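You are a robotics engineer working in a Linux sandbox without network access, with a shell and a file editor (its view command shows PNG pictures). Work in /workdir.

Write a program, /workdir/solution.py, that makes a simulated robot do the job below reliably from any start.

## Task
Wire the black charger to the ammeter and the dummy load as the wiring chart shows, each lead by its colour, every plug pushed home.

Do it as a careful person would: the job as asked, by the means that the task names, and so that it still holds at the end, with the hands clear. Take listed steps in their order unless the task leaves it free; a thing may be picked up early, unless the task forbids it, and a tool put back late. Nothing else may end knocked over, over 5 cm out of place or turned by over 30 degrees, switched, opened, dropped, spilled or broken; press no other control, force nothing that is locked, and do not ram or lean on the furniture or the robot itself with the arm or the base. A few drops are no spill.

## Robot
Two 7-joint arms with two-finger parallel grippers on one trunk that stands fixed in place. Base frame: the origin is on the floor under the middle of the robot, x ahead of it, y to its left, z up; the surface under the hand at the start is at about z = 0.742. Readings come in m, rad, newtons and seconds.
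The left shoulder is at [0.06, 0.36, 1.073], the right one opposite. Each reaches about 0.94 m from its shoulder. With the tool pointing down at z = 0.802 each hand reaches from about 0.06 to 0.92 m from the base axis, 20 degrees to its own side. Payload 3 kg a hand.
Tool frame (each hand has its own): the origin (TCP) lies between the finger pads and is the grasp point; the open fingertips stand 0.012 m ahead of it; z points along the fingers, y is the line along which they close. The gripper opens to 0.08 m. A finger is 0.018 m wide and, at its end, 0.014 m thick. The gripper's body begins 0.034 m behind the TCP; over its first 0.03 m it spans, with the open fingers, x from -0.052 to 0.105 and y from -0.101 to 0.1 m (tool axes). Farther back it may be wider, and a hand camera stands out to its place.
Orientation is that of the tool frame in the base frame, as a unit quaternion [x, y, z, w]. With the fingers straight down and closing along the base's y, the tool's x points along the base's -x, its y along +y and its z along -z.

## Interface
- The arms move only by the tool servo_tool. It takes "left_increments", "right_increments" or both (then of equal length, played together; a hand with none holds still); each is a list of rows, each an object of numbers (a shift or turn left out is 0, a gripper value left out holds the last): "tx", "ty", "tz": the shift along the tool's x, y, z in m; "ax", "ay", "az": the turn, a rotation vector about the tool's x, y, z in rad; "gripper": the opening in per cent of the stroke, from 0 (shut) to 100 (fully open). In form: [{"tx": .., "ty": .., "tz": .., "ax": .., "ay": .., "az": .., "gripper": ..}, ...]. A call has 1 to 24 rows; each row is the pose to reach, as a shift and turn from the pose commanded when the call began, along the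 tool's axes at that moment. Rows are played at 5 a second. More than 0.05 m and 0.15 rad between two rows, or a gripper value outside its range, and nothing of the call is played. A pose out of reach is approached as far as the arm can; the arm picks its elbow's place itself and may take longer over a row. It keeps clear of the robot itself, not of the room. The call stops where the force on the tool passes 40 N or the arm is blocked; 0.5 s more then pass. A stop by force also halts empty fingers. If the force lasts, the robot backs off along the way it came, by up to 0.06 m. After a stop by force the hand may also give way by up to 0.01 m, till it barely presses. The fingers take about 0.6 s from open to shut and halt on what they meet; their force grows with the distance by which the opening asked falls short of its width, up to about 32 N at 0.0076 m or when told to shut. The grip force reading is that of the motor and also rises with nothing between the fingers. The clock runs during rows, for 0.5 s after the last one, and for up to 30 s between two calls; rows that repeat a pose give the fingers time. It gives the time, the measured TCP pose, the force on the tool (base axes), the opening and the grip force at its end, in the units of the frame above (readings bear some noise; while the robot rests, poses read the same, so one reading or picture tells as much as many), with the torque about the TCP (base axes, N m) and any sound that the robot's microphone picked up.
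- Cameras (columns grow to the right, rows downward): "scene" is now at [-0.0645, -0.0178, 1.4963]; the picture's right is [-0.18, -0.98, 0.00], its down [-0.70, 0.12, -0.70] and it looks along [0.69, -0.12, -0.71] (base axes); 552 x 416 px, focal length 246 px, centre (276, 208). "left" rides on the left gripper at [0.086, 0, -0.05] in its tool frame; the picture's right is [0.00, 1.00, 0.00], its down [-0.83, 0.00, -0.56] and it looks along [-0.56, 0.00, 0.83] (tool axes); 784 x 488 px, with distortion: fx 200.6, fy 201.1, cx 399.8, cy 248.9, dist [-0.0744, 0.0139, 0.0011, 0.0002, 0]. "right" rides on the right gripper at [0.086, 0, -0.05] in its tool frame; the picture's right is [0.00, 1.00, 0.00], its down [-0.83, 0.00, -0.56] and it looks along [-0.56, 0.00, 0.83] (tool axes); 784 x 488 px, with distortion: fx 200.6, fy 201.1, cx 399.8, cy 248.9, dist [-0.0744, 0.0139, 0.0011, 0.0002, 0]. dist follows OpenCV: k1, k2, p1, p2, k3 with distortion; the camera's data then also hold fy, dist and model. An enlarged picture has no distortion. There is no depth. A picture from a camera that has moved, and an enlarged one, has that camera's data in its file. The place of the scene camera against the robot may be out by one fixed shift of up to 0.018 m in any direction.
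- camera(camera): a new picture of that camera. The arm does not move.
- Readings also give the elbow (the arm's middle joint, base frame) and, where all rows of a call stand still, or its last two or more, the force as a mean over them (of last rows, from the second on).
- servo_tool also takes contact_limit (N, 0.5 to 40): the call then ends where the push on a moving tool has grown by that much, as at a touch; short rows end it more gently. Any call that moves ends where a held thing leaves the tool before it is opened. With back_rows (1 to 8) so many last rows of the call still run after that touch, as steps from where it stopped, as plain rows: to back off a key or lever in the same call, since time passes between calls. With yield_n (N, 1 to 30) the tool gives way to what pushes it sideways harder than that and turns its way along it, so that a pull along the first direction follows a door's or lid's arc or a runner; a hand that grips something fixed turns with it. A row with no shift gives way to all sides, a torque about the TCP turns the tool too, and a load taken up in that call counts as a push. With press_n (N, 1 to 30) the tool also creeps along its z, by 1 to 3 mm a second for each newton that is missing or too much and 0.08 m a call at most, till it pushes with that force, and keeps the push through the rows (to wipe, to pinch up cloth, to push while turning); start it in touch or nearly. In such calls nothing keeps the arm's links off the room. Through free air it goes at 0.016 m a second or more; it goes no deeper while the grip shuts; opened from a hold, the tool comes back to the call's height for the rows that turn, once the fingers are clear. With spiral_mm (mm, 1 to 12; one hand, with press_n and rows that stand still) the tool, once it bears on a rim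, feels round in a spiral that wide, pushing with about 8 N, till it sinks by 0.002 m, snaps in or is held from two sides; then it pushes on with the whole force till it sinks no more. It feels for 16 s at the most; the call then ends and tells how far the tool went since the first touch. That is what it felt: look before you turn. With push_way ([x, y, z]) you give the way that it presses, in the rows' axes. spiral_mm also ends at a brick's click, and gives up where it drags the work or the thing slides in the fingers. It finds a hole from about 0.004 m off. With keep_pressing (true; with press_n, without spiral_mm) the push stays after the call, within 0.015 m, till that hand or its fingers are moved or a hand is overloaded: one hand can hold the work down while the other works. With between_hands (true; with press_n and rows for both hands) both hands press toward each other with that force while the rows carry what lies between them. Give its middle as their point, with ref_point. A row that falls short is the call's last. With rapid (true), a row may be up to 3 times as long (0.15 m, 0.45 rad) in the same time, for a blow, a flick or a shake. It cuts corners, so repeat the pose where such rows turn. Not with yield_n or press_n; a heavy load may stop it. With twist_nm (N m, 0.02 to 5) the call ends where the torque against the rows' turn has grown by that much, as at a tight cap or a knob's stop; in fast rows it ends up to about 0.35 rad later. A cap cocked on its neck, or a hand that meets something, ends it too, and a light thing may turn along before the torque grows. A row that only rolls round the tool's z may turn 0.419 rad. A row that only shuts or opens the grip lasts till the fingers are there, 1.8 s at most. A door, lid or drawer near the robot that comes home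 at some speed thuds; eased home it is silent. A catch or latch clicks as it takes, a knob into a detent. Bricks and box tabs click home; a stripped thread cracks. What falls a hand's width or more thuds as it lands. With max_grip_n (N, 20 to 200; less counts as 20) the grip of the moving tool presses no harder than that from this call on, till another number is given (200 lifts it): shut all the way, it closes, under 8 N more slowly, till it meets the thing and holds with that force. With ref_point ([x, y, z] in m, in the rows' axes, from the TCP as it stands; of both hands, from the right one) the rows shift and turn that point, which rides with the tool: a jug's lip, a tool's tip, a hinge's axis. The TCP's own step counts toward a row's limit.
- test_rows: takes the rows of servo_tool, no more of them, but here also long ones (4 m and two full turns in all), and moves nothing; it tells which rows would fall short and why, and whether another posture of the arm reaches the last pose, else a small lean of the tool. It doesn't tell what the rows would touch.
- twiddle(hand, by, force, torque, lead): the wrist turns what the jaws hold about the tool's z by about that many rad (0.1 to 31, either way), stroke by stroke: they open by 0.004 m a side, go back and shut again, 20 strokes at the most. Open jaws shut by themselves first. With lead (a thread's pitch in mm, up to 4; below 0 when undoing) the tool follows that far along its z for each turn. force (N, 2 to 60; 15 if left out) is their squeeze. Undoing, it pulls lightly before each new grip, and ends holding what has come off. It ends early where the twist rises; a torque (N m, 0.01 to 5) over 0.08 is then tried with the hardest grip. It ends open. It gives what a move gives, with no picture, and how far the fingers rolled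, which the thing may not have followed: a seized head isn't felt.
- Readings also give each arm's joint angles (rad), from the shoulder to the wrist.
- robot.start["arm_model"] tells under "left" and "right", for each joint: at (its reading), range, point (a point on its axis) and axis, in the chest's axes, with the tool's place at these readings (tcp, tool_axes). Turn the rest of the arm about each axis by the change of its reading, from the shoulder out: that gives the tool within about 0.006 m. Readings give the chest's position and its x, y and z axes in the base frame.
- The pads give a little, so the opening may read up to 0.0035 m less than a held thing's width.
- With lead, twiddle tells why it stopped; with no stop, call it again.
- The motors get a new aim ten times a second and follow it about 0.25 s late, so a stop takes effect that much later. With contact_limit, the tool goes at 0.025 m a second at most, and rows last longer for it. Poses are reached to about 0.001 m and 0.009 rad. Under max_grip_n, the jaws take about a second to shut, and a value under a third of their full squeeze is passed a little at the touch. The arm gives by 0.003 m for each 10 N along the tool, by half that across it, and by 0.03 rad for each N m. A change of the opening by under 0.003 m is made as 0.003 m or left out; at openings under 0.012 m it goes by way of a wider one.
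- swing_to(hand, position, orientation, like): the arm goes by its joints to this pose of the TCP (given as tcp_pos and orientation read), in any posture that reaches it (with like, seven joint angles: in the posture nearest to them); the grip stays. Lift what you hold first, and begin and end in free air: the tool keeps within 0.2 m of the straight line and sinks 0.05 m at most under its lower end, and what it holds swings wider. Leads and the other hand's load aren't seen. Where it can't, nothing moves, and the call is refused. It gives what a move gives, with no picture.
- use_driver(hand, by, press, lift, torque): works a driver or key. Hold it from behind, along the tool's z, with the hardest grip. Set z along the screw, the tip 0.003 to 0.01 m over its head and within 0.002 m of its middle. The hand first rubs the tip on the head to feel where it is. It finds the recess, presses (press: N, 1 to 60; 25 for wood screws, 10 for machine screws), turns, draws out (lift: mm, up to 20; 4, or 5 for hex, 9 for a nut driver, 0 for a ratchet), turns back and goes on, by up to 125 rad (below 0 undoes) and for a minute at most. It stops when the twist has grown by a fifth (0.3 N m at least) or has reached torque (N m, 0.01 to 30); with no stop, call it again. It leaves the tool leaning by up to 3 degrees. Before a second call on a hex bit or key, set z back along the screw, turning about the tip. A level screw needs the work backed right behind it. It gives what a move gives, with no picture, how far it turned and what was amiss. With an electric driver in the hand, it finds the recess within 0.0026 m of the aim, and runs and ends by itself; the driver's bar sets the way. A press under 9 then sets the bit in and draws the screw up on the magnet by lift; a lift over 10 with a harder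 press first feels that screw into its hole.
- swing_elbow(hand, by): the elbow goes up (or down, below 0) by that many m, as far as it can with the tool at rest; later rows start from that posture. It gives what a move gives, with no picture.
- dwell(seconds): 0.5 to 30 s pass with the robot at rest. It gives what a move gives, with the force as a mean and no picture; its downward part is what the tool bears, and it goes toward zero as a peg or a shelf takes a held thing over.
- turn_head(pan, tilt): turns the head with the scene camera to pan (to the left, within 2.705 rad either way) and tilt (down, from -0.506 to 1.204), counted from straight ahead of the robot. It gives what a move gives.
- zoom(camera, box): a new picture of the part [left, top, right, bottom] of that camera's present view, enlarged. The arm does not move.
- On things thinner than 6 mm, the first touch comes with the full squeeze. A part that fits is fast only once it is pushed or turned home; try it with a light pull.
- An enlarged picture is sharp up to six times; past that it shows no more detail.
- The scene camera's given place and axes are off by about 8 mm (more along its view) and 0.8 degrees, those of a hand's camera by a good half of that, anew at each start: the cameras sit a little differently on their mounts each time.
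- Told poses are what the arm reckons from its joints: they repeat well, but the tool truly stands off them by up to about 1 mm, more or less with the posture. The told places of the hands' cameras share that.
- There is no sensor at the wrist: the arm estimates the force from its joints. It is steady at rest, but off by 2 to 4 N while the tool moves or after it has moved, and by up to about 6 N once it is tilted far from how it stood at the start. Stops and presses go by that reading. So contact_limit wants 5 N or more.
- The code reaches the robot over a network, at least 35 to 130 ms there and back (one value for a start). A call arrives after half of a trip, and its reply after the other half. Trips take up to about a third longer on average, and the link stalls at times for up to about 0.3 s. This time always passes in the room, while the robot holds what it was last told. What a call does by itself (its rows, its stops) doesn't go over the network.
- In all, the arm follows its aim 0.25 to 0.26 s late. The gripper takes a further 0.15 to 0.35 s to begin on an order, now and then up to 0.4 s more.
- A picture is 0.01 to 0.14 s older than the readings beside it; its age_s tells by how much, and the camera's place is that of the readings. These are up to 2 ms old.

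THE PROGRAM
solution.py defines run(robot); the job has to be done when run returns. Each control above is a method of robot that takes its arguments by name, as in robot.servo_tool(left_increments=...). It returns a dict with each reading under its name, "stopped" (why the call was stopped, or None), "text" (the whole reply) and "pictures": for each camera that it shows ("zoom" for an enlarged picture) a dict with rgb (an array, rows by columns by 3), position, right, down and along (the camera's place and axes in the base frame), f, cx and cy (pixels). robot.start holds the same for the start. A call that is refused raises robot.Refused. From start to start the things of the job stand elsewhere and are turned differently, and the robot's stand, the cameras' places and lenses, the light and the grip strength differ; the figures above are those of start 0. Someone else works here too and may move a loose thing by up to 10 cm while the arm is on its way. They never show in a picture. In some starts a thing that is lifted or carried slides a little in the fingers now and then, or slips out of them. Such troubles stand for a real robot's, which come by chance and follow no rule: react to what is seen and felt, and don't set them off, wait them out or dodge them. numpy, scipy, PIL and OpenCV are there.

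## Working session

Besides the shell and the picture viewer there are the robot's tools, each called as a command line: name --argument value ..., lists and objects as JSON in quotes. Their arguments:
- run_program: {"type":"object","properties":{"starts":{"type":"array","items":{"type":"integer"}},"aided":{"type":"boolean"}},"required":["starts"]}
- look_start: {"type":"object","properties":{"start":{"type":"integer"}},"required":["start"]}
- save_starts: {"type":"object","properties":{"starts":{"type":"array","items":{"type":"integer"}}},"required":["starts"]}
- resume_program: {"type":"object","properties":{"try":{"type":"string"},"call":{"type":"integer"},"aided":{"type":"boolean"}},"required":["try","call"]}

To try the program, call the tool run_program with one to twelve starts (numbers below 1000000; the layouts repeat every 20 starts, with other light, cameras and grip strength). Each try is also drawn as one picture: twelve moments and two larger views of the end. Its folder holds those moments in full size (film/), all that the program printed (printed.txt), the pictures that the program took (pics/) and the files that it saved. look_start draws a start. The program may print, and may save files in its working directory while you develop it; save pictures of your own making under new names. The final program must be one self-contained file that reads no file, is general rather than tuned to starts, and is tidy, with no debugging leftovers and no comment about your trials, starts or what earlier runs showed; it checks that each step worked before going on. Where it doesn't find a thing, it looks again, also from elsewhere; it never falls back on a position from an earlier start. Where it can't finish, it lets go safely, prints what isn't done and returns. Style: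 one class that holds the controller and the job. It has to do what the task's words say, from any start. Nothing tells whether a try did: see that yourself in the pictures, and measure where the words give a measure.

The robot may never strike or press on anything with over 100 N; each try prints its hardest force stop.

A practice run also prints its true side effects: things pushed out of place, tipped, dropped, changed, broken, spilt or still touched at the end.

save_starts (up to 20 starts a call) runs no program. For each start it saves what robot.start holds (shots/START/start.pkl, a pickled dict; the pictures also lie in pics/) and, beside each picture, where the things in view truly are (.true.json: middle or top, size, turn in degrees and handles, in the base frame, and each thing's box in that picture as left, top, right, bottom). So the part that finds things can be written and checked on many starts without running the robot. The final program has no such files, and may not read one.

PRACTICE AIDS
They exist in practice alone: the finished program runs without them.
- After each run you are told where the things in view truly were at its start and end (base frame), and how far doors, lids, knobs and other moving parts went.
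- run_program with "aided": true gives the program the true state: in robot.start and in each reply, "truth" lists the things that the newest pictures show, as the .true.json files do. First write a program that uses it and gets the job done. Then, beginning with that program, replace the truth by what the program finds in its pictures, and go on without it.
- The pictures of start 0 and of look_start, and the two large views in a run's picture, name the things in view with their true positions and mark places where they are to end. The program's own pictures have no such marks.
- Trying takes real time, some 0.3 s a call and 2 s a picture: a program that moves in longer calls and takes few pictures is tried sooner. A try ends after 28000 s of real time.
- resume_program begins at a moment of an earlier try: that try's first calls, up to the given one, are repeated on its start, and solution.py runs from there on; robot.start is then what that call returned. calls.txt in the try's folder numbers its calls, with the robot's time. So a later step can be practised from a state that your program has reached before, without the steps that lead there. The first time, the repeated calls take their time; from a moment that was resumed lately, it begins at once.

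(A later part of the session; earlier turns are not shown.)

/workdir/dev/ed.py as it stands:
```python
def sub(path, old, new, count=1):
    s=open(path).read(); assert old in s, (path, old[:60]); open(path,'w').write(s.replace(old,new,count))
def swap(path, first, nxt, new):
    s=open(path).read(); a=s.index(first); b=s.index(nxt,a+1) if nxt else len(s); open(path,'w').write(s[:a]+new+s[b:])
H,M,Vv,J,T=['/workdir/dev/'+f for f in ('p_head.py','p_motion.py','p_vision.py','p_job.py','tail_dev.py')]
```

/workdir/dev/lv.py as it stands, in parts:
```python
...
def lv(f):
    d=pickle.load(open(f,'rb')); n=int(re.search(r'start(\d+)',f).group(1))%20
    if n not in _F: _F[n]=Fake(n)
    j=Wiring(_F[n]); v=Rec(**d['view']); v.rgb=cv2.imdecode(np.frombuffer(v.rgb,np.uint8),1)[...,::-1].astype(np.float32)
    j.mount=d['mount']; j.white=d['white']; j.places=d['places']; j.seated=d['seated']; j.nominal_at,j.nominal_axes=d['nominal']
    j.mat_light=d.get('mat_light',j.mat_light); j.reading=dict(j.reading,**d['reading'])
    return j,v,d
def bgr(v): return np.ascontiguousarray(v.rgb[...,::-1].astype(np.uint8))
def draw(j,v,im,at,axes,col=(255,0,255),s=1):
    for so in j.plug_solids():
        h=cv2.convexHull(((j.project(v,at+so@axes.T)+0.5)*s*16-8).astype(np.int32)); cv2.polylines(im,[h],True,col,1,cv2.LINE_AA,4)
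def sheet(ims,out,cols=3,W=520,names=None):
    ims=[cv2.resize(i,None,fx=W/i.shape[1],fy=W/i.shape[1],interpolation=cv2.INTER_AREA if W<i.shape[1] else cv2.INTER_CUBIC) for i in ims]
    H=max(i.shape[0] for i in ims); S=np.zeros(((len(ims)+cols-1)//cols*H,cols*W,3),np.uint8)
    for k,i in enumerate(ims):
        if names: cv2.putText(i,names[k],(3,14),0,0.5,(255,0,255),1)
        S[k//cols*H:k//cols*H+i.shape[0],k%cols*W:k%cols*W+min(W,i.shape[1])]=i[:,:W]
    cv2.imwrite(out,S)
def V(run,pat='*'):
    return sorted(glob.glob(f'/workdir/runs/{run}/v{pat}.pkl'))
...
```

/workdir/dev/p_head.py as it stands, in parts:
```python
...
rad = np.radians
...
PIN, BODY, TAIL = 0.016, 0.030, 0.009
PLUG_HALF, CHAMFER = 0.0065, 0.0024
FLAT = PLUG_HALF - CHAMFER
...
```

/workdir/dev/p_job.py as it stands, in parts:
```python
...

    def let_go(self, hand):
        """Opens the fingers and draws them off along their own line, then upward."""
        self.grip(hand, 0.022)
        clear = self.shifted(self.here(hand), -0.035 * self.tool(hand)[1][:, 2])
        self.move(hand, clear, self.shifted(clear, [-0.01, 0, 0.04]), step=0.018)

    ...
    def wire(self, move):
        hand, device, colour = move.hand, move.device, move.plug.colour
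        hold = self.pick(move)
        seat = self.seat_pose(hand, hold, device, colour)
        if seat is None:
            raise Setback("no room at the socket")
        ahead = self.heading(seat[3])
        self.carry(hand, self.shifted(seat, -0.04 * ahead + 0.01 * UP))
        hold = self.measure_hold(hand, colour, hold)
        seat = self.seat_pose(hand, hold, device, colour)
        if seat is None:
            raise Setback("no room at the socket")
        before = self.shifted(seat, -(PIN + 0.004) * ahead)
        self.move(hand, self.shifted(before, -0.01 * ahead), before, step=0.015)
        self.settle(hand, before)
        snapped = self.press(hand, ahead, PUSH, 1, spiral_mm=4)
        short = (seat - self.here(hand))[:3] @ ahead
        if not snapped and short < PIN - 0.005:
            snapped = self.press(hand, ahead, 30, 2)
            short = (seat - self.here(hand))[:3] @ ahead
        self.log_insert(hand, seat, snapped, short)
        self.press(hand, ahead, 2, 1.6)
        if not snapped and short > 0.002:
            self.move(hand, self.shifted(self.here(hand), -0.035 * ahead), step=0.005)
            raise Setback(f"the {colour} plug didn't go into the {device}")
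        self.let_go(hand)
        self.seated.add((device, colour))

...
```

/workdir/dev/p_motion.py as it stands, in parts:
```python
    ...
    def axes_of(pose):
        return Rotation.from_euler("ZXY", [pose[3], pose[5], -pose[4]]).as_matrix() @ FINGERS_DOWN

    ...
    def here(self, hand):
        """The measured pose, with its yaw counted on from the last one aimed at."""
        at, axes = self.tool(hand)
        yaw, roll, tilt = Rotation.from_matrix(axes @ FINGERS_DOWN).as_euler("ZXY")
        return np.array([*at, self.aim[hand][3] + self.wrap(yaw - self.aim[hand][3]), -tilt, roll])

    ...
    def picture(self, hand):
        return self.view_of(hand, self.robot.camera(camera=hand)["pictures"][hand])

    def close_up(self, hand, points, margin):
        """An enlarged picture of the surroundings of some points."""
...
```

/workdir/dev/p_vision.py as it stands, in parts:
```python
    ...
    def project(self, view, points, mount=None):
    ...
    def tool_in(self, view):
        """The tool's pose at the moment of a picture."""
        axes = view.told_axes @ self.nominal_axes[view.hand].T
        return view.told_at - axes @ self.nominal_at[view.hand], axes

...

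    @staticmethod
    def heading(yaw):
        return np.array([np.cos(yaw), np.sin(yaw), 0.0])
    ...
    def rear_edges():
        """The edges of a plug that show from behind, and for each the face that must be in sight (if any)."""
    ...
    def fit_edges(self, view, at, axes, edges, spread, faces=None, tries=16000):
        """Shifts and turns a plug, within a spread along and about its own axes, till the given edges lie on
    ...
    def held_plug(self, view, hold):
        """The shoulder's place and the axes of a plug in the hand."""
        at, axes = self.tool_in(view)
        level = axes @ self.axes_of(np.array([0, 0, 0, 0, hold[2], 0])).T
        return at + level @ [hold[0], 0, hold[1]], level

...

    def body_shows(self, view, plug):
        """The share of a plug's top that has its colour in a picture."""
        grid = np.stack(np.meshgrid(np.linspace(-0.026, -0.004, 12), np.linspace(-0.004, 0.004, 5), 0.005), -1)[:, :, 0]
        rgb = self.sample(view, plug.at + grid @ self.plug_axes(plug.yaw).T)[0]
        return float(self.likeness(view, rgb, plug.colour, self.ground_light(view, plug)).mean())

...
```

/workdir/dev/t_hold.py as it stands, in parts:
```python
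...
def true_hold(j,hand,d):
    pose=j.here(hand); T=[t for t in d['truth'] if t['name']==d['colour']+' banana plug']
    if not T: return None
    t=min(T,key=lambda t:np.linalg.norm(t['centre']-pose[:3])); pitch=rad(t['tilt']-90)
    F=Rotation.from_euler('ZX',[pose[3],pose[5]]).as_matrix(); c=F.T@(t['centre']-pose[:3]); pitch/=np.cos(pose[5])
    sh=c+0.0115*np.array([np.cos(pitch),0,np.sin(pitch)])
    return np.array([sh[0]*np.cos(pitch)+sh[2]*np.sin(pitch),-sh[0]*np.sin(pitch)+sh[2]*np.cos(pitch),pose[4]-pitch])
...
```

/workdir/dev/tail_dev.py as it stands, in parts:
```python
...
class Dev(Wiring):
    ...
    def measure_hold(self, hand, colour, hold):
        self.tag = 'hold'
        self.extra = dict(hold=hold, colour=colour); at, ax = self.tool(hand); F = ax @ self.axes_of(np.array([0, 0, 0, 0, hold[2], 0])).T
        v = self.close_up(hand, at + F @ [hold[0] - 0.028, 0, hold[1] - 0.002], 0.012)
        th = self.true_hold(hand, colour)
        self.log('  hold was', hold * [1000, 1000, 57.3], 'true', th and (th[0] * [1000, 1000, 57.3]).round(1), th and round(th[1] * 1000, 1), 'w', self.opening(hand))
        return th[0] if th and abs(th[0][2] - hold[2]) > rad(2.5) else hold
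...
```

```bash
cd /workdir; cat dev/tail_dev.py dev/tail_final.py dev/build.sh dev/lv.py dev/t_hold.py dev/t3.py dev/log.sh dev/ov.py dev/t_dev.py; ls runs; ls runs/010_start1 | head -80
```

```text
import pickle, time, traceback
np.set_printoptions(precision=4, suppress=True, linewidth=220)
AIDED_HOLD = True
class Dev(Wiring):
    nv = 0; truth = []; extra = {}
    def log(self, *a): print('[%6.1f]' % self.reading['time_s'], *a, flush=True)
    def keep(self, tag, view, **extra):
        Dev.nv += 1
        d = dict(view.__dict__); d['rgb'] = cv2.imencode('.png', view.rgb.astype(np.uint8)[..., ::-1])[1].tobytes()
        pickle.dump(dict(view=d, mount=dict(self.mount), white=dict(self.white), mat_light=dict(self.mat_light), places=dict(self.places), seated=set(self.seated), truth=self.truth,
                         nominal=(self.nominal_at, self.nominal_axes), reading={k: v for k, v in self.reading.items() if k.startswith(('left', 'right'))}, **extra, **self.extra), open('v%03d_%s.pkl' % (Dev.nv, tag), 'wb'))
    def picture(self, hand):
        v = super().picture(hand); self.keep(self.tag, v); return v
    def close_up(self, hand, points, margin):
        v = super().close_up(hand, points, margin); self.keep(self.tag + 'Z', v, points=points); return v
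    def __init__(self, robot):
        outer = self
        class R:
            Refused = robot.Refused; start = robot.start
            def __getattr__(s, n):
                def f(**k):
                    r = getattr(robot, n)(**k)
                    if n in ('camera', 'zoom'): outer.truth = r.get('truth', [])
                    if n == 'test_rows' and 'fall short' in r['text']: outer.log('   test:', r['text'][:150])
                    if n == 'swing_to': outer.log('   swing', r[k['hand'] + '_joint angles'])
                    if n == 'servo_tool':
                        ex = [x for x in r['text'].split('\n') if not x.startswith(('left', 'right', 'chest', 'head', 'time'))]
                        if ex: outer.log('   *', ' | '.join(x.split('; the commanded')[0][:110] for x in ex))
                    return r
                return f
        self.tag = 'x'
        super().__init__(R())
    def true_plugs(self, colour): return [t for t in self.truth if t['name'] == colour + ' banana plug']
    def err(self, p):
        T = self.true_plugs(p.colour); c = p.at - 0.0115 * self.heading(p.yaw)
        return min(((c - t['centre']) for t in T), key=np.linalg.norm)[:2] * 1000 if T else np.zeros(2)
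    def find_devices(self):
        self.tag = 'dev'; super().find_devices(); self.log('devices', self.places)
    def calibrate(self):
        self.tag = 'cal'; super().calibrate(); self.log('calibrated', self.places, self.mount)
        S = self.S; r = np.array([(self.project(s.view, self.socket(s.device, s.colour)) - s.pixel) * s.metres * 1000 for s in S])
        self.log('  n', len(S), 'rms mm', np.sqrt((r ** 2).mean(0)), 'max', np.abs(r).max())
    def adjust(self, S): self.S = S; super().adjust(S)
    def look_round(self, attempt=0):
        self.tag = 'ov'; super().look_round(attempt)
        self.log('look', attempt, ' '.join('%s(%.3f,%.3f,%d|%.2f e%.0f)' % (p.colour[0], *p.at[:2], np.degrees(p.yaw), p.doubt, np.linalg.norm(self.err(p))) for p in self.loose),
                 [(t['centre'], t['yaw']) for t in self.truth if t['name'] == 'tested charger'])
    def best_move(self, colour):
        t = time.time(); m = super().best_move(colour)
        if m: self.log('MOVE', m.act.__name__, colour, m.hand, getattr(m, 'device', ''), 'cost %.2f' % m.cost, [np.r_[p[:3], np.degrees(p[3:])].round(3).tolist() for p in m.path], '%.1fs' % (time.time() - t))
        else: self.log('no move for', colour)
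        return m
    def pick(self, move):
        self.tag = 'pick'; self.extra = dict(plug=dict(move.plug.__dict__)); h = super().pick(move)
        self.log('  picked', 'err', self.err(move.plug).round(1), 'hold', h * [1000, 1000, 57.3], 'w', self.opening(move.hand), 'grip', self.reading[move.hand + '_grasp_force'])
        return h
    def landing(self, plug, pose):
        o = super().landing(plug, pose); self.log('  landing %.3f clutter %.2f' % (o, self.finger_clutter(pose))); return o
    def true_hold(self, hand, colour):
        pose = self.here(hand); T = self.true_plugs(colour)
        if not T: return None
        t = min(T, key=lambda t: np.linalg.norm(t['centre'] - pose[:3])); pitch = rad(t['tilt'] - 90)
        F = Rotation.from_euler('ZX', [pose[3], pose[5]]).as_matrix(); c = F.T @ (t['centre'] - pose[:3]); pitch /= np.cos(pose[5])
        sh = c + 0.0115 * np.array([np.cos(pitch), 0, np.sin(pitch)])
        return np.array([sh[0] * np.cos(pitch) + sh[2] * np.sin(pitch), -sh[0] * np.sin(pitch) + sh[2] * np.cos(pitch), pose[4] - pitch]), c[1]
    def measure_hold(self, hand, colour, hold):
        self.tag = 'hold'
        self.extra = dict(hold=hold, colour=colour); at, ax = self.tool(hand); F = ax @ self.axes_of(np.array([0, 0, 0, 0, hold[2], 0])).T
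        v = self.close_up(hand, at + F @ [hold[0] - 0.028, 0, hold[1] - 0.002], 0.012)
        th = self.true_hold(hand, colour)
        self.log('  hold was', hold * [1000, 1000, 57.3], 'true', th and (th[0] * [1000, 1000, 57.3]).round(1), th and round(th[1] * 1000, 1), 'w', self.opening(hand))
        return th[0] if th and abs(th[0][2] - hold[2]) > rad(2.5) else hold
    def log_insert(self, hand, seat, snapped, short):
        F = Rotation.from_euler('Z', seat[3]).as_matrix()
        self.log('  INSERT snapped', snapped, 'off', (F.T @ (self.here(hand) - seat)[:3] * 1000).round(1), 'F', (F.T @ self.force(hand)).round(1))
    def rake(self, move):
        super().rake(move)

def run(robot):
    try: Dev(robot).run()
    except Exception: print('\n'.join(l for l in traceback.format_exc().split('\n') if '^' not in l and '~~' not in l))
    print('\n' * 3000 + 'end')


def run(robot):
    Wiring(robot).run()
#!/bin/bash
cd /workdir/dev
{ cat p_head.py; echo "class Wiring:"; cat p_motion.py p_vision.py p_job.py tail_${1:-dev}.py; } > ../solution.py
python3 -m py_compile ../solution.py && echo built ${1:-dev}
import sys,pickle,time,glob,re
exec(open('/workdir/solution.py').read().split('import pickle, time, traceback')[0])
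np.set_printoptions(precision=4, suppress=True, linewidth=220)
class Fake:
    Refused=Exception
    def __init__(s,n): s.start=pickle.load(open(f'/workdir/shots/{n%20}/start.pkl','rb'))
_F={}
def lv(f):
    d=pickle.load(open(f,'rb')); n=int(re.search(r'start(\d+)',f).group(1))%20
    if n not in _F: _F[n]=Fake(n)
    j=Wiring(_F[n]); v=Rec(**d['view']); v.rgb=cv2.imdecode(np.frombuffer(v.rgb,np.uint8),1)[...,::-1].astype(np.float32)
    j.mount=d['mount']; j.white=d['white']; j.places=d['places']; j.seated=d['seated']; j.nominal_at,j.nominal_axes=d['nominal']
    j.mat_light=d.get('mat_light',j.mat_light); j.reading=dict(j.reading,**d['reading'])
    return j,v,d
def bgr(v): return np.ascontiguousarray(v.rgb[...,::-1].astype(np.uint8))
def draw(j,v,im,at,axes,col=(255,0,255),s=1):
    for so in j.plug_solids():
        h=cv2.convexHull(((j.project(v,at+so@axes.T)+0.5)*s*16-8).astype(np.int32)); cv2.polylines(im,[h],True,col,1,cv2.LINE_AA,4)
def sheet(ims,out,cols=3,W=520,names=None):
    ims=[cv2.resize(i,None,fx=W/i.shape[1],fy=W/i.shape[1],interpolation=cv2.INTER_AREA if W<i.shape[1] else cv2.INTER_CUBIC) for i in ims]
    H=max(i.shape[0] for i in ims); S=np.zeros(((len(ims)+cols-1)//cols*H,cols*W,3),np.uint8)
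    for k,i in enumerate(ims):
        if names: cv2.putText(i,names[k],(3,14),0,0.5,(255,0,255),1)
        S[k//cols*H:k//cols*H+i.shape[0],k%cols*W:k%cols*W+min(W,i.shape[1])]=i[:,:W]
    cv2.imwrite(out,S)
def V(run,pat='*'):
    return sorted(glob.glob(f'/workdir/runs/{run}/v{pat}.pkl'))
if __name__=='__main__':
    # lv.py run cols W n n n
    run=sys.argv[1]; fs=[V(run,'%03d_*'%int(n))[0] for n in sys.argv[4:]]
    sheet([bgr(lv(f)[1]) for f in fs],'/workdir/pics/s.png',int(sys.argv[2]),int(sys.argv[3]),[f.split('/')[-1][:-4] for f in fs])
from lv import *
def true_hold(j,hand,d):
    pose=j.here(hand); T=[t for t in d['truth'] if t['name']==d['colour']+' banana plug']
    if not T: return None
    t=min(T,key=lambda t:np.linalg.norm(t['centre']-pose[:3])); pitch=rad(t['tilt']-90)
    F=Rotation.from_euler('ZX',[pose[3],pose[5]]).as_matrix(); c=F.T@(t['centre']-pose[:3]); pitch/=np.cos(pose[5])
    sh=c+0.0115*np.array([np.cos(pitch),0,np.sin(pitch)])
    return np.array([sh[0]*np.cos(pitch)+sh[2]*np.sin(pitch),-sh[0]*np.sin(pitch)+sh[2]*np.cos(pitch),pose[4]-pitch])
ims=[];names=[];K=np.array([1000,1000,57.3])
for run in sys.argv[1:]:
  for f in V(run,'*holdZ'):
    j,v,d=lv(f); im=bgr(v); t=time.time(); h,s=j.read_hold(v,d['hold']); th=true_hold(j,v.hand,d)
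    print(run,f[-14:-10],d['colour'][0],(d['hold']*K).round(1),(h*K).round(1),'err',None if th is None else ((h-th)*K).round(1),round(s,2),round(time.time()-t,1))
    at,ax=j.held_plug(v,h); E,Fc=j.rear_edges(); P=j.project(v,at+E@ax.T)
    im=np.clip((im/255.)**0.7*255,0,255).astype(np.uint8)
    for a,b in P[:-4].tolist()+P[-2:].tolist(): cv2.line(im,tuple(np.int32(np.array(a)*16)),tuple(np.int32(np.array(b)*16)),(255,0,255),1,cv2.LINE_AA,4)
    c=P.reshape(-1,2).mean(0).astype(int); ims.append(cv2.getRectSubPix(im,(280,280),(float(c[0]),float(c[1])))); names.append(f[-14:-10])
sheet(ims,'/workdir/pics/s.png',5,310,names)
from lv import *
import importlib
src=open('t_hold.py').read().split('ims=[]')[0]; exec(src)
import matplotlib; matplotlib.use('Agg'); import matplotlib.pyplot as plt
fs=V('010_start1','*holdZ')+V('010_start8','*holdZ')
fig,A=plt.subplots(4,4,figsize=(16,11)); A=A.ravel()
def steps(j,v,P,reach=1.8):
    # P (N,E,2,3)
    px=j.project(v,P); line=px[...,1,:]-px[...,0,:]; n=line[...,::-1]*[1,-1]/np.linalg.norm(line,axis=-1,keepdims=True)
    pts=np.linspace(px[...,0,:],px[...,1,:],10,axis=-2)[...,1:-1,:]
    im=cv2.GaussianBlur(np.sqrt(v.rgb),(0,0),0.6*reach)
    a,b=(cv2.remap(im,(pts+s*reach*n[...,None,:]).reshape(len(P),-1,2).astype(np.float32),None,cv2.INTER_LINEAR) for s in(-1,1))
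    return np.linalg.norm((a-b).reshape(len(P),-1,8,3).mean(2),axis=-1)
for ax_,f in zip(A,fs):
    j,v,d=lv(f); th=true_hold(j,v.hand,d); hold=d['hold']
    at,ax=j.held_plug(v,hold); E,Fc=j.rear_edges()
    at,ax,s=j.fit_edges(v,at-0.0015*ax[:,2],ax,E[:12],[0.005,0.001,0.006,0.04,0,0],None,12000)
    piv=np.array([CHAMFER-BODY,0,0]); c=at+ax@piv
    ps=np.arange(-14,20,0.25); R=ax@Rotation.from_euler('Y',-rad(ps)[:,None]).as_matrix()
    P=c+np.einsum('nij,ekj->neki',R,E-piv)
    S=steps(j,v,P); tl=np.degrees(hold[2])-ps
    ax_.plot(tl,S[:,12:18].mean(1),label='base'); ax_.plot(tl,S[:,18:24].mean(1),label='tip'); ax_.plot(tl,S[:,-2:].min(1),label='front'); ax_.axvline(np.degrees(th[2]),c='k'); ax_.set_ylim(0,2.5)
    ta,tx=j.tool_in(v); o=ax.T@(at-ta)
    ax_.set_title(f"{f[-14:-10]} {d['colour']} x {o[0]*1000:.1f} true {th[0]*1000:.1f} y {o[1]*1000:.1f}")
A[0].legend(); plt.tight_layout(); plt.savefig('/workdir/pics/s.png',dpi=90)
#!/bin/bash
# log.sh run [from] [count]
grep -v '^$' /workdir/runs/$1/printed.txt | sed -e 's/stops so far: [0-9]*, the hardest at [0-9]* N\( | \)\?//; s/the \(left\|right\) tool went since the first touch: /went /; s/stopped in row [0-9]* ([a-z ]*): it sank and bears again, or is held from two sides/sank/; s/stopped in row \([0-9]*\) ([a-z ]*): the force on the tool changed by as much as was asked/TOUCH row \1/; s/\.0,/,/g; s/\.0\]/]/g; s/  */ /g; s/(the readings.*//; s/ \[\]$//' | grep -v '\* *$' | grep -v "${X:-^zzz}" | cut -c1-${W:-200} | tail -n +${2:-1} | head -${3:-200}
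from lv import *
# ov.py run cols W n n n : rectified-ish crops of overviews, turned so the panels are on top
run=sys.argv[1]; ims=[];names=[]
for n in sys.argv[4:]:
    f=V(run,'%03d_*'%int(n))[0]; j,v,d=lv(f); x,y=j.panel_line()
    xs=np.arange(x+0.08,x-0.36,-0.001); ys=np.arange(y+0.42,y-0.42,-0.001)
    g=np.stack(np.meshgrid(xs,ys,TABLE+0.005,indexing='ij'),-1)[:,:,0]
    ims.append(np.clip(j.sample(v,g)[0][...,::-1]*1.25,0,255).astype(np.uint8).copy()); names.append(f.split('/')[-1][:-4])
sheet(ims,'/workdir/pics/s.png',int(sys.argv[2]),int(sys.argv[3]),names)
import sys,pickle,time,glob
sys.path.insert(0,'/workdir/dev'); from cam import load
exec(open('/workdir/solution.py').read())
class Fake:
    Refused=Exception
    def __init__(s,n): s.start=pickle.load(open(f'/workdir/shots/{n%20}/start.pkl','rb'))
if __name__=='__main__':
  for s in (1,8,13,17):
    j=Wiring(Fake(s)); d=f'/workdir/runs/007_start{s}/pics/'
    v=j.view_of('right',load(d+'003_right')); j.balance_white(v); z=j.view_of('right',load(d+'004_zoom'))
    for k in DEVICES:
        p=j.spot_device(z,k); print(k,p,end=' ')
        if p is not None: j.places[k]=p
    print()
    for n in ('007_right','008_zoom'):
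        w=j.view_of('right',load(d+n)); print(n,[(q.device[0]+q.colour[0],(q.point*1000).round(1)[1:].tolist()) for q in j.sight_rings(w,j.places,0.012)])
    t=time.time(); print([(p.colour[0],p.at[:2].round(3).tolist(),round(np.degrees(p.yaw)),round(p.misfit,2),round(j.has_cable(v,p),2),round(j.on_bench(v,p),2),round(p.doubt,2)) for p in j.find_plugs(v,list(CHART),(0.58,0.05),(0.26,0.5))],time.time()-t)
002_start1
003_start1
004_start1
005_start1
006_start1
007_start1
007_start13
007_start17
007_start8
008_start1
009_start1
010_start1
010_start8
calls.txt
film
film.png
pics
printed.txt
solution.py
v001_dev.pkl
v002_devZ.pkl
v003_cal.pkl
v004_cal.pkl
v005_cal.pkl
v006_cal.pkl
v007_cal.pkl
v008_cal.pkl
v009_cal.pkl
v010_cal.pkl
v011_cal.pkl
v012_cal.pkl
v013_ov.pkl
v014_ovZ.pkl
v015_pickZ.pkl
v016_holdZ.pkl
v017_ov.pkl
v018_ovZ.pkl
v019_pickZ.pkl
v020_holdZ.pkl
v021_ov.pkl
v022_ovZ.pkl
v023_pickZ.pkl
v024_holdZ.pkl
v025_ov.pkl
v026_ovZ.pkl
v027_ov.pkl
v028_ovZ.pkl
v029_pickZ.pkl
v030_ov.pkl
v031_ovZ.pkl
v032_pickZ.pkl
v033_holdZ.pkl
v034_ov.pkl
v035_ovZ.pkl
v036_pickZ.pkl
v037_holdZ.pkl
v038_ov.pkl
v039_ovZ.pkl
v040_ov.pkl
v041_ovZ.pkl
v042_ov.pkl
v043_ovZ.pkl
v044_ov.pkl
v045_ovZ.pkl
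v046_ov.pkl
v047_ovZ.pkl
v048_ov.pkl
v049_ovZ.pkl
v050_ov.pkl
v051_ovZ.pkl
v052_pickZ.pkl
v053_holdZ.pkl
v054_ov.pkl
v055_pickZ.pkl
v056_holdZ.pkl
v057_ov.pkl
v058_ov.pkl
v059_ov.pkl
v060_ov.pkl
v061_ov.pkl
v062_ov.pkl
```

```bash
cd /workdir/dev; cat > t4.py <<'E'
from lv import *
exec(open('t_hold.py').read().split('ims=[]')[0])
ims=[];names=[]
for f in V('010_start1','*holdZ')+V('010_start8','*holdZ'):
    j,v,d=lv(f); th=true_hold(j,v.hand,d); at,ax=j.held_plug(v,th); c=j.project(v,at+ax@[-BODY,0,0.001])
    im=np.clip((bgr(v)/255.)**0.7*255,0,255).astype(np.uint8)
    ims.append(cv2.getRectSubPix(im,(260,300),(float(c[0]),float(c[1])))); names.append('%s %.1f>%.1f'%(f[-14:-10],np.degrees(d['hold'][2]),np.degrees(th[2])))
sheet(ims,'/workdir/pics/s.png',5,330,names)
E
python3 t4.py
```

```text
(no output)
```

View /workdir/pics/s.png

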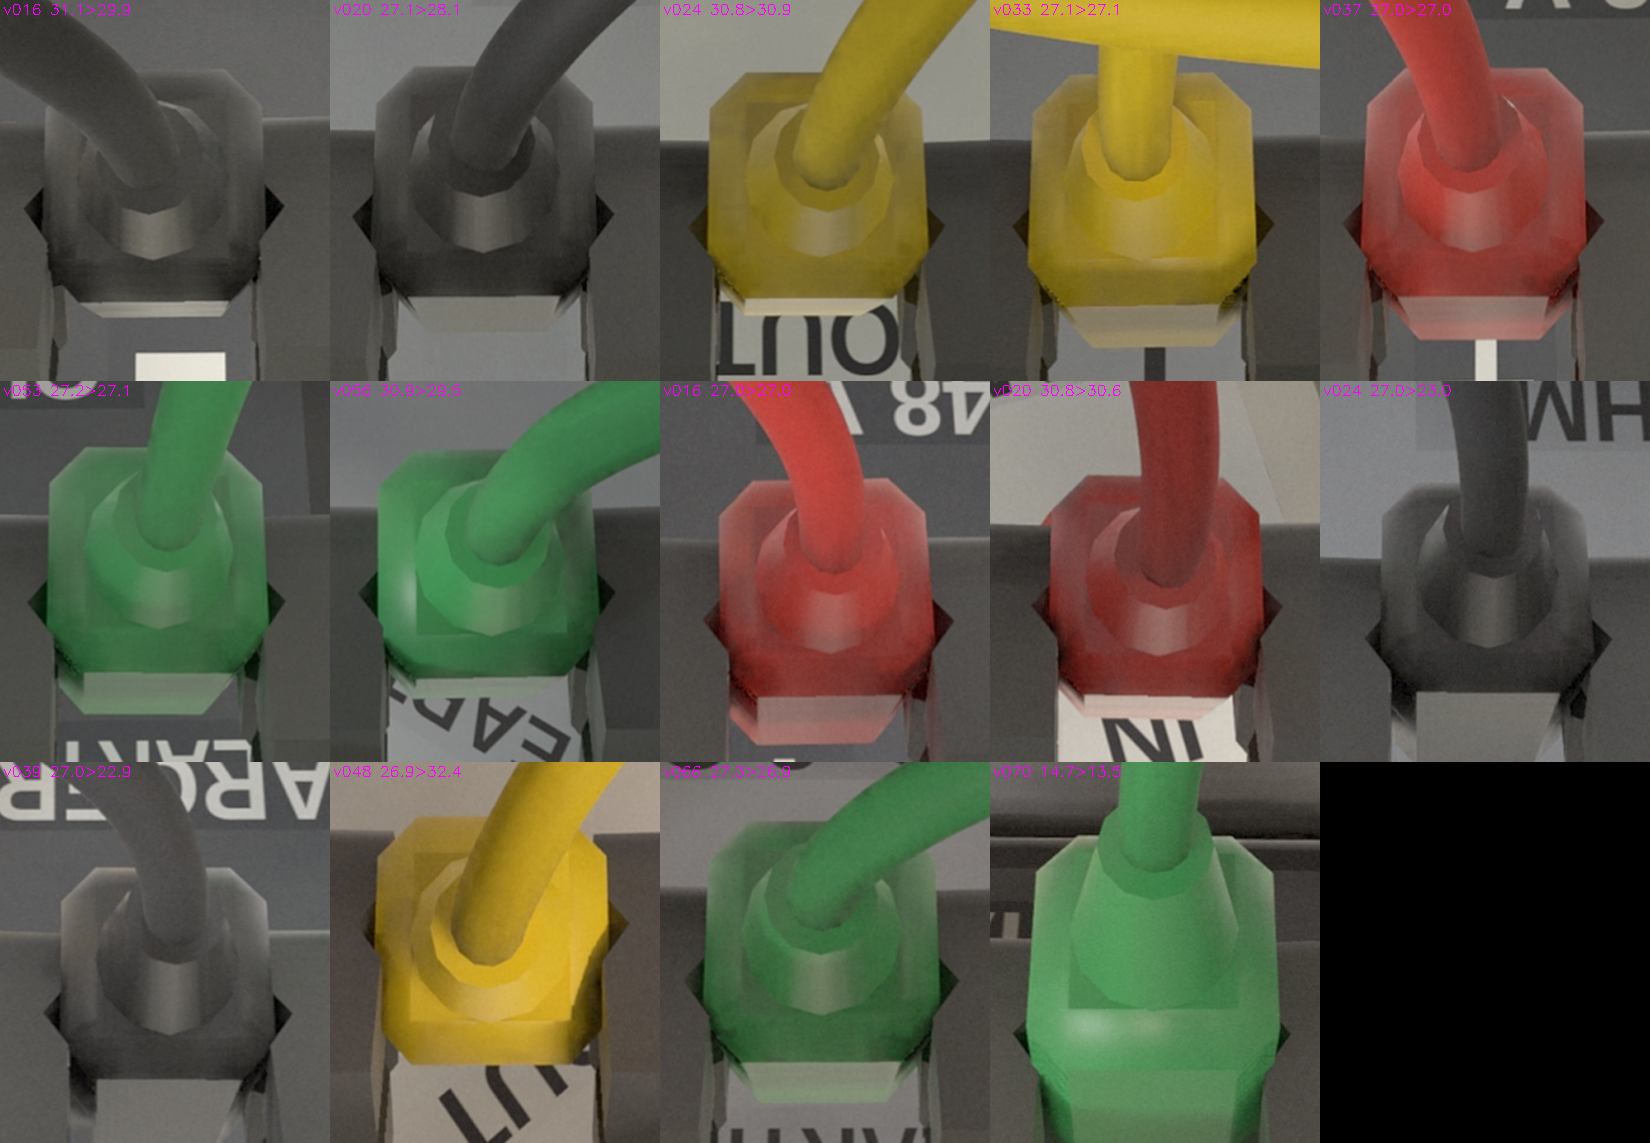

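```bash
cd /workdir/dev; cat > plot.py <<'E'
import numpy as np,cv2
def plot(xs,curves,ymax,marks=(),title='',size=(400,260)):
    W,H=size; im=np.full((H,W,3),255,np.uint8); cols=[(255,0,0),(0,160,0),(0,0,255),(200,0,200),(0,160,200),(90,90,90)]
    X=lambda x:(np.asarray(x)-min(xs))/(max(xs)-min(xs))*(W-1)
    for c,col in zip(curves,cols): cv2.polylines(im,[np.int32(np.stack([X(xs),H-1-np.asarray(c)/ymax*H],1))],False,col,1,cv2.LINE_AA)
    for m,col in zip(marks,[(0,0,0),(150,150,150),(0,200,255)]): cv2.line(im,(int(X(m)),0),(int(X(m)),H),col,1)
    cv2.putText(im,title,(3,12),0,0.42,(0,0,0),1); cv2.rectangle(im,(0,0),(W-1,H-1),(0,0,0)); return im
E
cat > t3.py <<'E'
from lv import *
from plot import plot
exec(open('t_hold.py').read().split('ims=[]')[0])
fs=V('010_start1','*holdZ')+V('010_start8','*holdZ')
def steps(j,v,P,reach=1.8):
    px=j.project(v,P); line=px[...,1,:]-px[...,0,:]; n=line[...,::-1]*[1,-1]/np.linalg.norm(line,axis=-1,keepdims=True)
    pts=np.linspace(px[...,0,:],px[...,1,:],10,axis=-2)[...,1:-1,:]
    im=cv2.GaussianBlur(np.sqrt(v.rgb),(0,0),0.6*reach)
    a,b=(cv2.remap(im,(pts+s*reach*n[...,None,:]).reshape(len(P),-1,2).astype(np.float32),None,cv2.INTER_LINEAR) for s in(-1,1))
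    return np.linalg.norm((a-b).reshape(len(P),-1,8,3).mean(2),axis=-1)
ims=[]
for f in fs:
    j,v,d=lv(f); th=true_hold(j,v.hand,d); hold=d['hold']
    at,ax=j.held_plug(v,hold); E,Fc=j.rear_edges()
    E[12:18,:,1:]*=0.0043/0.0041; E[18:24,:,1:]*=0.0028/0.0026
    at,ax,s=j.fit_edges(v,at-0.0015*ax[:,2],ax,E[:12],[0.005,0.001,0.006,0.04,0,0],None,12000)
    piv=np.array([CHAMFER-BODY,0,0]); c=at+ax@piv
    ps=np.arange(-14,20,0.25); R=ax@Rotation.from_euler('Y',-rad(ps)[:,None]).as_matrix()
    P=c+np.einsum('nij,ekj->neki',R,E-piv)
    S=steps(j,v,P); tl=np.degrees(hold[2])-ps
    ta,tx=j.tool_in(v); o=ax.T@(c-ta); a2,x2=j.held_plug(v,th); o2=ax.T@(a2+x2@piv-ta);a3,x3=j.held_plug(v,hold); o3=ax.T@(a3+x3@piv-ta)
    ims.append(plot(tl,[S[:,12:18].mean(1),S[:,18:24].mean(1),S[:,-2:].min(1)],2.5,[np.degrees(th[2]),np.degrees(hold[2])],f"{f[-14:-10]} {d['colour']} {(o*1000).round(1)} t{(o2*1000).round(1)}"))
    print(f[-14:-10],(o*1000).round(1),(o2*1000).round(1),(o3*1000).round(1))
sheet(ims,'/workdir/pics/s.png',4,400)
E
python3 t3.py
```

```text
v016 [-5.6 -0.7 -8.9] [-5.4  0.  -9.3] [-5.5  0.  -8.9]
v020 [-6.9 -0.1 -9.2] [-6.4  0.1 -9.2] [-5.8  0.1 -9.2]
v024 [ -6.5  -0.3 -10. ] [ -5.7   0.1 -10.3] [-4.7  0.1 -9.3]
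v033 [-7.9 -0.7 -9.2] [-7.6  0.1 -9.5] [-6.   0.1 -8.9]
v037 [-6.8 -0.7 -9.6] [-6.  -0.1 -9.6] [-5.9 -0.1 -9.3]
v053 [-7.2 -0.4 -9.6] [-5.8 -0.  -9.5] [-5.7 -0.  -9.3]
v056 [-6.7 -0.2 -9.3] [-5.4  0.2 -9.4] [-5.1  0.2 -9.1]
v016 [-6.8 -0.  -8. ] [-4.2  0.  -9.8] [-5.5  0.  -8.8]
v020 [-5.7  0.1 -7.8] [-4.7 -0.  -9.2] [-4.8 -0.  -8.9]
v024 [-3.8  0.3 -9.7] [ -5.1   0.  -10.5] [-5.7  0.  -9. ]
v039 [-5.1  0.3 -8.8] [ -5.5  -0.1 -10. ] [-6.  -0.1 -8.9]
v048 [-7.  -0.2 -6.3] [-4.5  0.  -6.7] [-5.9  0.  -8.9]
v066 [-6.7 -0.2 -9.3] [-5.2  0.  -9.3] [-5.9  0.  -9.1]
v070 [-14.4  -0.   -7.6] [-12.4   0.   -8. ] [-8.8  0.  -8.3]
```

View /workdir/pics/s.png

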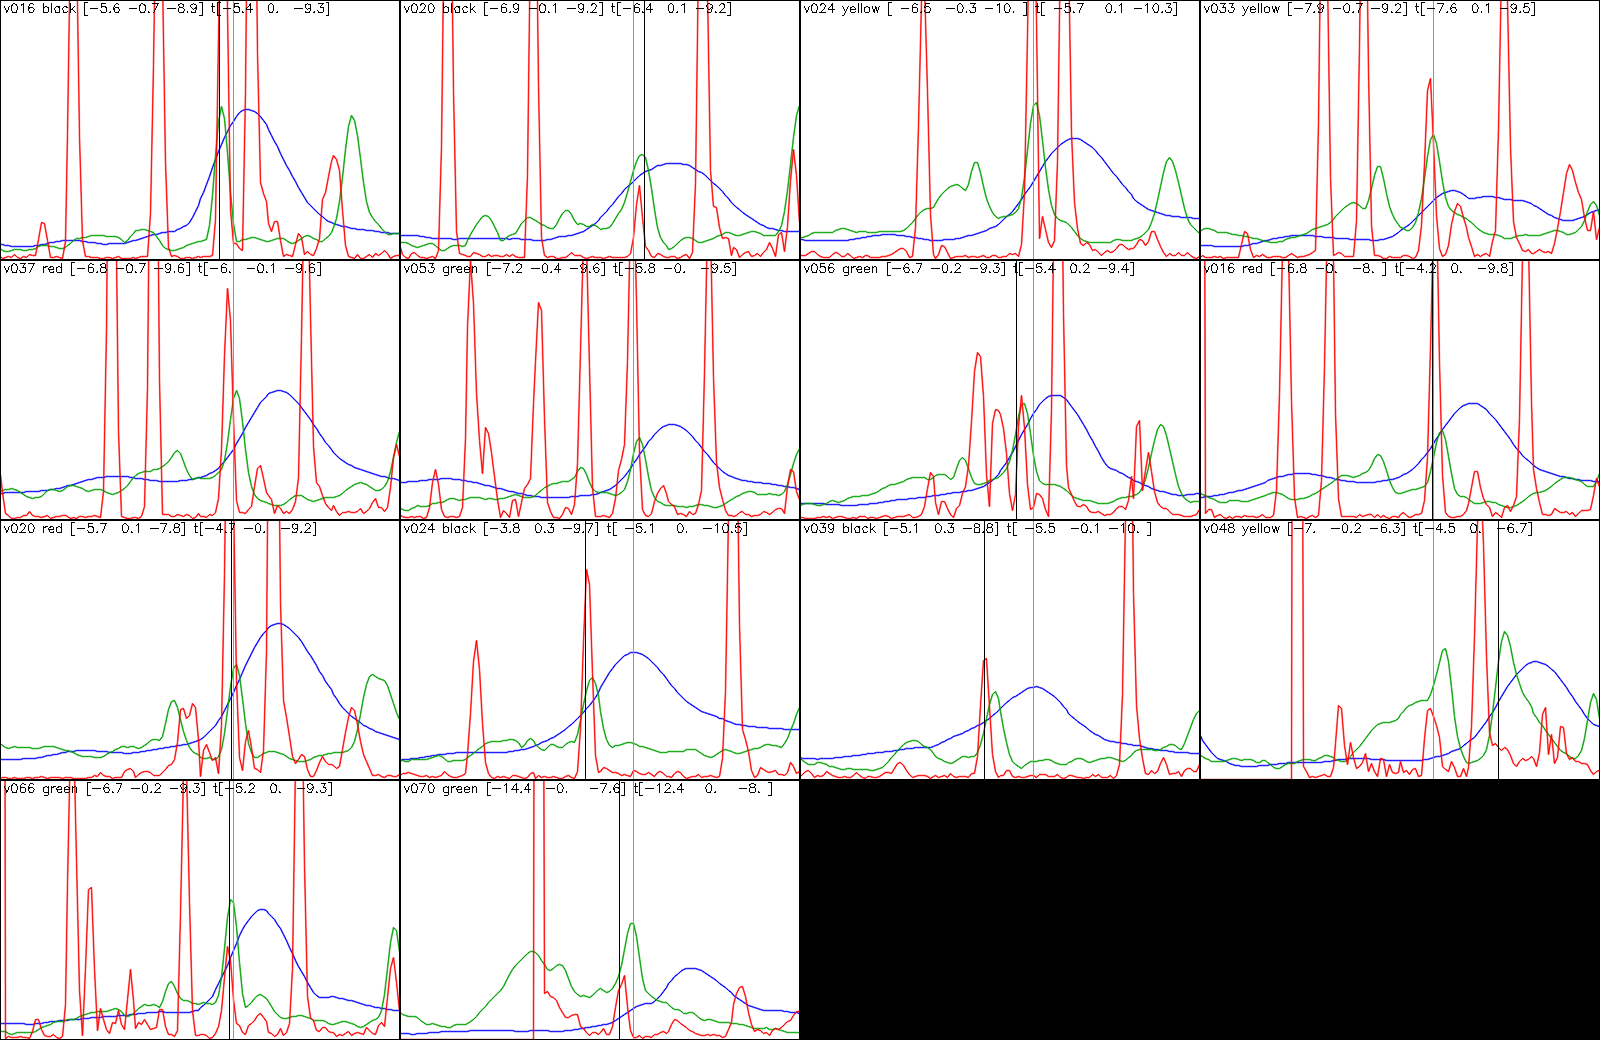

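```bash
cd /workdir/dev; python3 - <<'E'
from ed import *
swap(Vv,'    @staticmethod\n    def rear_edges','    def body_shows','''    def edge_steps(self, view, edges, reach):
        """The step of colour across each of some straight edges, given for many trial poses as pairs of points."""
        ends = self.project(view, edges)
        line = ends[..., 1, :] - ends[..., 0, :]
        normals = line[..., None, ::-1] * [1, -1] / (np.linalg.norm(line, axis=-1)[..., None, None] + 1e-6)
        pixels = np.linspace(ends[..., 0, :], ends[..., 1, :], 6, axis=-2)[..., 1:-1, :]
        image = cv2.GaussianBlur(np.sqrt(view.rgb), (0, 0), 0.6 * reach)
        one, other = (cv2.remap(image, (pixels + side * reach * normals).reshape(len(edges), -1, 2).astype(np.float32), None,
                                cv2.INTER_LINEAR, borderMode=cv2.BORDER_REPLICATE) for side in (-1, 1))
        return np.linalg.norm((one - other).reshape(len(edges), -1, 4, 3).mean(2), axis=-1)

    def fit_edges(self, view, at, axes, edges, spread, tries=16000):
        """Shifts and turns a plug, within a spread along and about its own axes, till the given edges lie on
        steps of colour in a sharp picture. Gives its place, its axes and the mean strength of the steps."""
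        middle = np.array([-BODY / 2, 0, 0])
        eye, eye_axes = self.eye(view)
        lengths = np.linalg.norm(np.diff(self.project(view, at + edges @ axes.T), axis=1)[:, 0], axis=1)
        scale = view.focal[0] / ((at + axes @ middle - eye) @ eye_axes[:, 2])
        best = np.zeros((1, 6))
        for share, stray, gap in ((1, 1, 0.0005), (0.25, 0.15, 0.0004), (0.2, 0.08, 0.0003), (0.12, 0.04, 0.0002), (0.1, 0.02, 0.00015)):
            count = int(share * tries)
            moves = best[self.random.integers(len(best), size=count)] + stray * self.random.uniform(-1, 1, (count, 6)) * spread
            turns = axes @ Rotation.from_rotvec(moves[:, 3:]).as_matrix()
            places = at + (middle + moves[:, :3]) @ axes.T
            moved = places[:, None] + (edges - middle).reshape(-1, 3) @ turns.transpose(0, 2, 1)
            scores = np.sqrt(self.edge_steps(view, moved.reshape(count, -1, 2, 3), max(gap * scale, 1.2))) @ lengths / lengths.sum()
            order = np.argsort(-scores)
            best = moves[order[:max(count // 100, 5)]]
        return places[order[0]] - turns[order[0]] @ middle, turns[order[0]], float(scores[order[0]])

    def held_plug(self, tool, hold):
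        """The shoulder's place and the axes of a plug in the hand."""
        level = tool[1] @ self.axes_of(np.array([0, 0, 0, 0, hold[2], 0])).T
        return tool[0] + level @ [hold[0], 0, hold[1]], level

    def read_hold(self, view, hold):
        """How a plug really lies in the hand, from a close picture of its back: the outline of its body gives
        its place, and the rims of its tail give its pitch. Also tells how clear the outline is."""
        def ring(x, corners):
            points = np.insert(np.array(corners, float), 0, x, axis=1)
            return np.stack([points[:-1], points[1:]], 1)

        a, b = PLUG_HALF, FLAT
        back = np.array([CHAMFER - BODY, 0, 0])
        outline = ring(back[0], [(a, b), (b, a), (0, a), (-b, a), (-a, b), (-a, 0), (-a, -b), (-b, -a), (0, -a), (b, -a), (a, -b), (a, 0), (a, b)])
        arc = np.array([(np.cos(t), np.sin(t)) for t in rad(np.arange(0, 181, 30))])
        rims = np.vstack([ring(-BODY, 0.00445 * arc), ring(-BODY - TAIL, 0.00283 * arc)])
        tool = self.tool_in(view)
        at, axes, score = self.fit_edges(view, *self.held_plug(tool, hold), outline, [0.007, 0.001, 0.006, 0.04, 0, 0])
        pitches = rad(np.arange(-20, 20.1, 0.25))
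        turns = axes @ Rotation.from_euler("Y", -pitches[:, None]).as_matrix()
        steps = self.edge_steps(view, at + axes @ back + np.einsum("nij,ekj->neki", turns, rims - back), 1.8)
        best = np.argmax(steps[:, :6].mean(1) * steps[:, 6:].mean(1))
        offset = turns[best].T @ (at + axes @ back - tool[0]) - back
        return np.array([offset[0], offset[2], hold[2] - pitches[best]]), score

''')
sub(J,"    def let_go(self, hand):",'''    def measure_hold(self, hand, hold):
        """A carried plug may have slid in the fingers, so its lie is read off a close picture."""
        at, axes = self.held_plug(self.tool(hand), hold)
        seen, score = self.read_hold(self.close_up(hand, at + axes @ [CHAMFER - BODY, 0, 0], 0.013), hold)
        return seen if score > 0.6 else hold

    def let_go(self, hand):''')
sub(J,"self.measure_hold(hand, colour, hold)","self.measure_hold(hand, hold)")
E
./build.sh; cat > t_hold.py <<'E'
from lv import *
def true_hold(j,hand,d):
    pose=j.here(hand); T=[t for t in d['truth'] if t['name'].endswith(' banana plug')]
    if not T: return None
    t=min(T,key=lambda t:np.linalg.norm(t['centre']-pose[:3])); pitch=rad(t['tilt']-90)
    F=Rotation.from_euler('ZX',[pose[3],pose[5]]).as_matrix(); c=F.T@(t['centre']-pose[:3]); pitch/=np.cos(pose[5])
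    sh=c+0.0115*np.array([np.cos(pitch),0,np.sin(pitch)])
    return np.array([sh[0]*np.cos(pitch)+sh[2]*np.sin(pitch),-sh[0]*np.sin(pitch)+sh[2]*np.cos(pitch),pose[4]-pitch])
ims=[];names=[];K=np.array([1000,1000,57.3])
for run in sys.argv[1:]:
  for f in V(run,'*holdZ'):
    j,v,d=lv(f); im=bgr(v); t=time.time(); h,s=j.read_hold(v,d['hold']); th=true_hold(j,v.hand,d); T=j.tool_in(v)
    def tip(h): a,x=j.held_plug(T,h); return (a+x[:,0]*PIN)[2]*1000
    print(run,f[-14:-10],(d['hold']*K).round(1),(h*K).round(1),'err',None if th is None else (((h-th)*K).round(1),'tip',round(tip(h)-tip(th),1),'geo',round(tip(d['hold'])-tip(th),1)),round(s,2),round(time.time()-t,1))
    at,ax=j.held_plug(T,h); im=np.clip((im/255.)**0.7*255,0,255).astype(np.uint8); draw(j,v,im,at,ax)
    c=j.project(v,at+ax@[-BODY,0,0]); ims.append(cv2.getRectSubPix(im,(280,280),(float(c[0]),float(c[1])))); names.append(f[-14:-10])
sheet(ims,'/workdir/pics/s.png',6,260,names)
E
python3 t_hold.py 010_start1 010_start8 009_start1 2>&1 | sed 's/np.float64//g; s/array//'
```

```text
built dev
010_start1 v016 [22.1 -8.9 31.1] [21.6 -8.8 30.1] err (([-0.3,  0.3,  0.2]), 'tip', (0.2), 'geo', (-0.5)) 1.36 0.2
010_start1 v020 [21.8 -9.2 27.1] [20.9 -9.3 27.6] err (([-0.5,  0. , -0.4]), 'tip', (0.3), 'geo', (0.7)) 1.17 0.2
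010_start1 v024 [22.9 -9.3 30.8] [ 21.1 -10.   30.8] err (([-0.8,  0.3, -0. ]), 'tip', (0.3), 'geo', (1.0)) 1.71 0.2
010_start1 v033 [21.6 -8.9 27.1] [19.6 -9.1 26.9] err (([-0.4,  0.4, -0.2]), 'tip', (0.5), 'geo', (0.6)) 1.73 0.2
010_start1 v037 [21.7 -9.3 27. ] [20.7 -9.6 27. ] err (([-0.9,  0. , -0. ]), 'tip', (0.0), 'geo', (0.3)) 1.61 0.2
010_start1 v053 [21.9 -9.3 27.2] [20.5 -9.6 27.4] err (([-1.2, -0.1,  0.3]), 'tip', (-0.3), 'geo', (0.2)) 1.55 0.2
010_start1 v056 [22.5 -9.1 30.9] [20.8 -9.2 29.9] err (([-1.2,  0.1,  0.4]), 'tip', (-0.1), 'geo', (-0.6)) 1.54 0.2
010_start8 v016 [22.1 -8.8 27. ] [20.8 -8.1 27.5] err (([-2.6,  1.7,  0.5]), 'tip', (1.4), 'geo', (1.0)) 1.55 0.2
010_start8 v020 [22.8 -8.9 30.8] [21.9 -7.7 30.8] err (([-1. ,  1.5,  0.1]), 'tip', (1.3), 'geo', (0.2)) 1.8 0.2
010_start8 v024 [21.9 -9.  27. ] [22.8 -9.3 23.5] err (([1. , 0.8, 0.6]), 'tip', (0.5), 'geo', (-1.6)) 1.28 0.2
010_start8 v039 [21.6 -8.9 27. ] [20.7 -8.2 23.8] err (([-0.7,  1.4,  0.9]), 'tip', (0.8), 'geo', (-2.0)) 1.42 0.2
010_start8 v048 [21.7 -8.9 26.9] [21.3 -6.9 32.7] err (([-2.5,  0.1,  0.3]), 'tip', (0.1), 'geo', (1.5)) 1.57 0.2
010_start8 v066 [21.7 -9.1 27.3] [20.9 -9.3 27. ] err (([-1.4,  0. ,  0.1]), 'tip', (-0.0), 'geo', (-0.0)) 1.44 0.2
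010_start8 v070 [18.8 -8.3 14.7] [13.  -7.5 14.4] err (([-2. ,  0.3,  0.9]), 'tip', (-0.2), 'geo', (-1.2)) 1.58 0.2
Traceback (most recent call last):
  File "/workdir/dev/t_hold.py", line 12, in <module>
    j,v,d=lv(f); im=bgr(v); t=time.time(); h,s=j.read_hold(v,d['hold']); th=true_hold(j,v.hand,d); T=j.tool_in(v)
                                                             ~^^^^^^^^
KeyError: 'hold'
```

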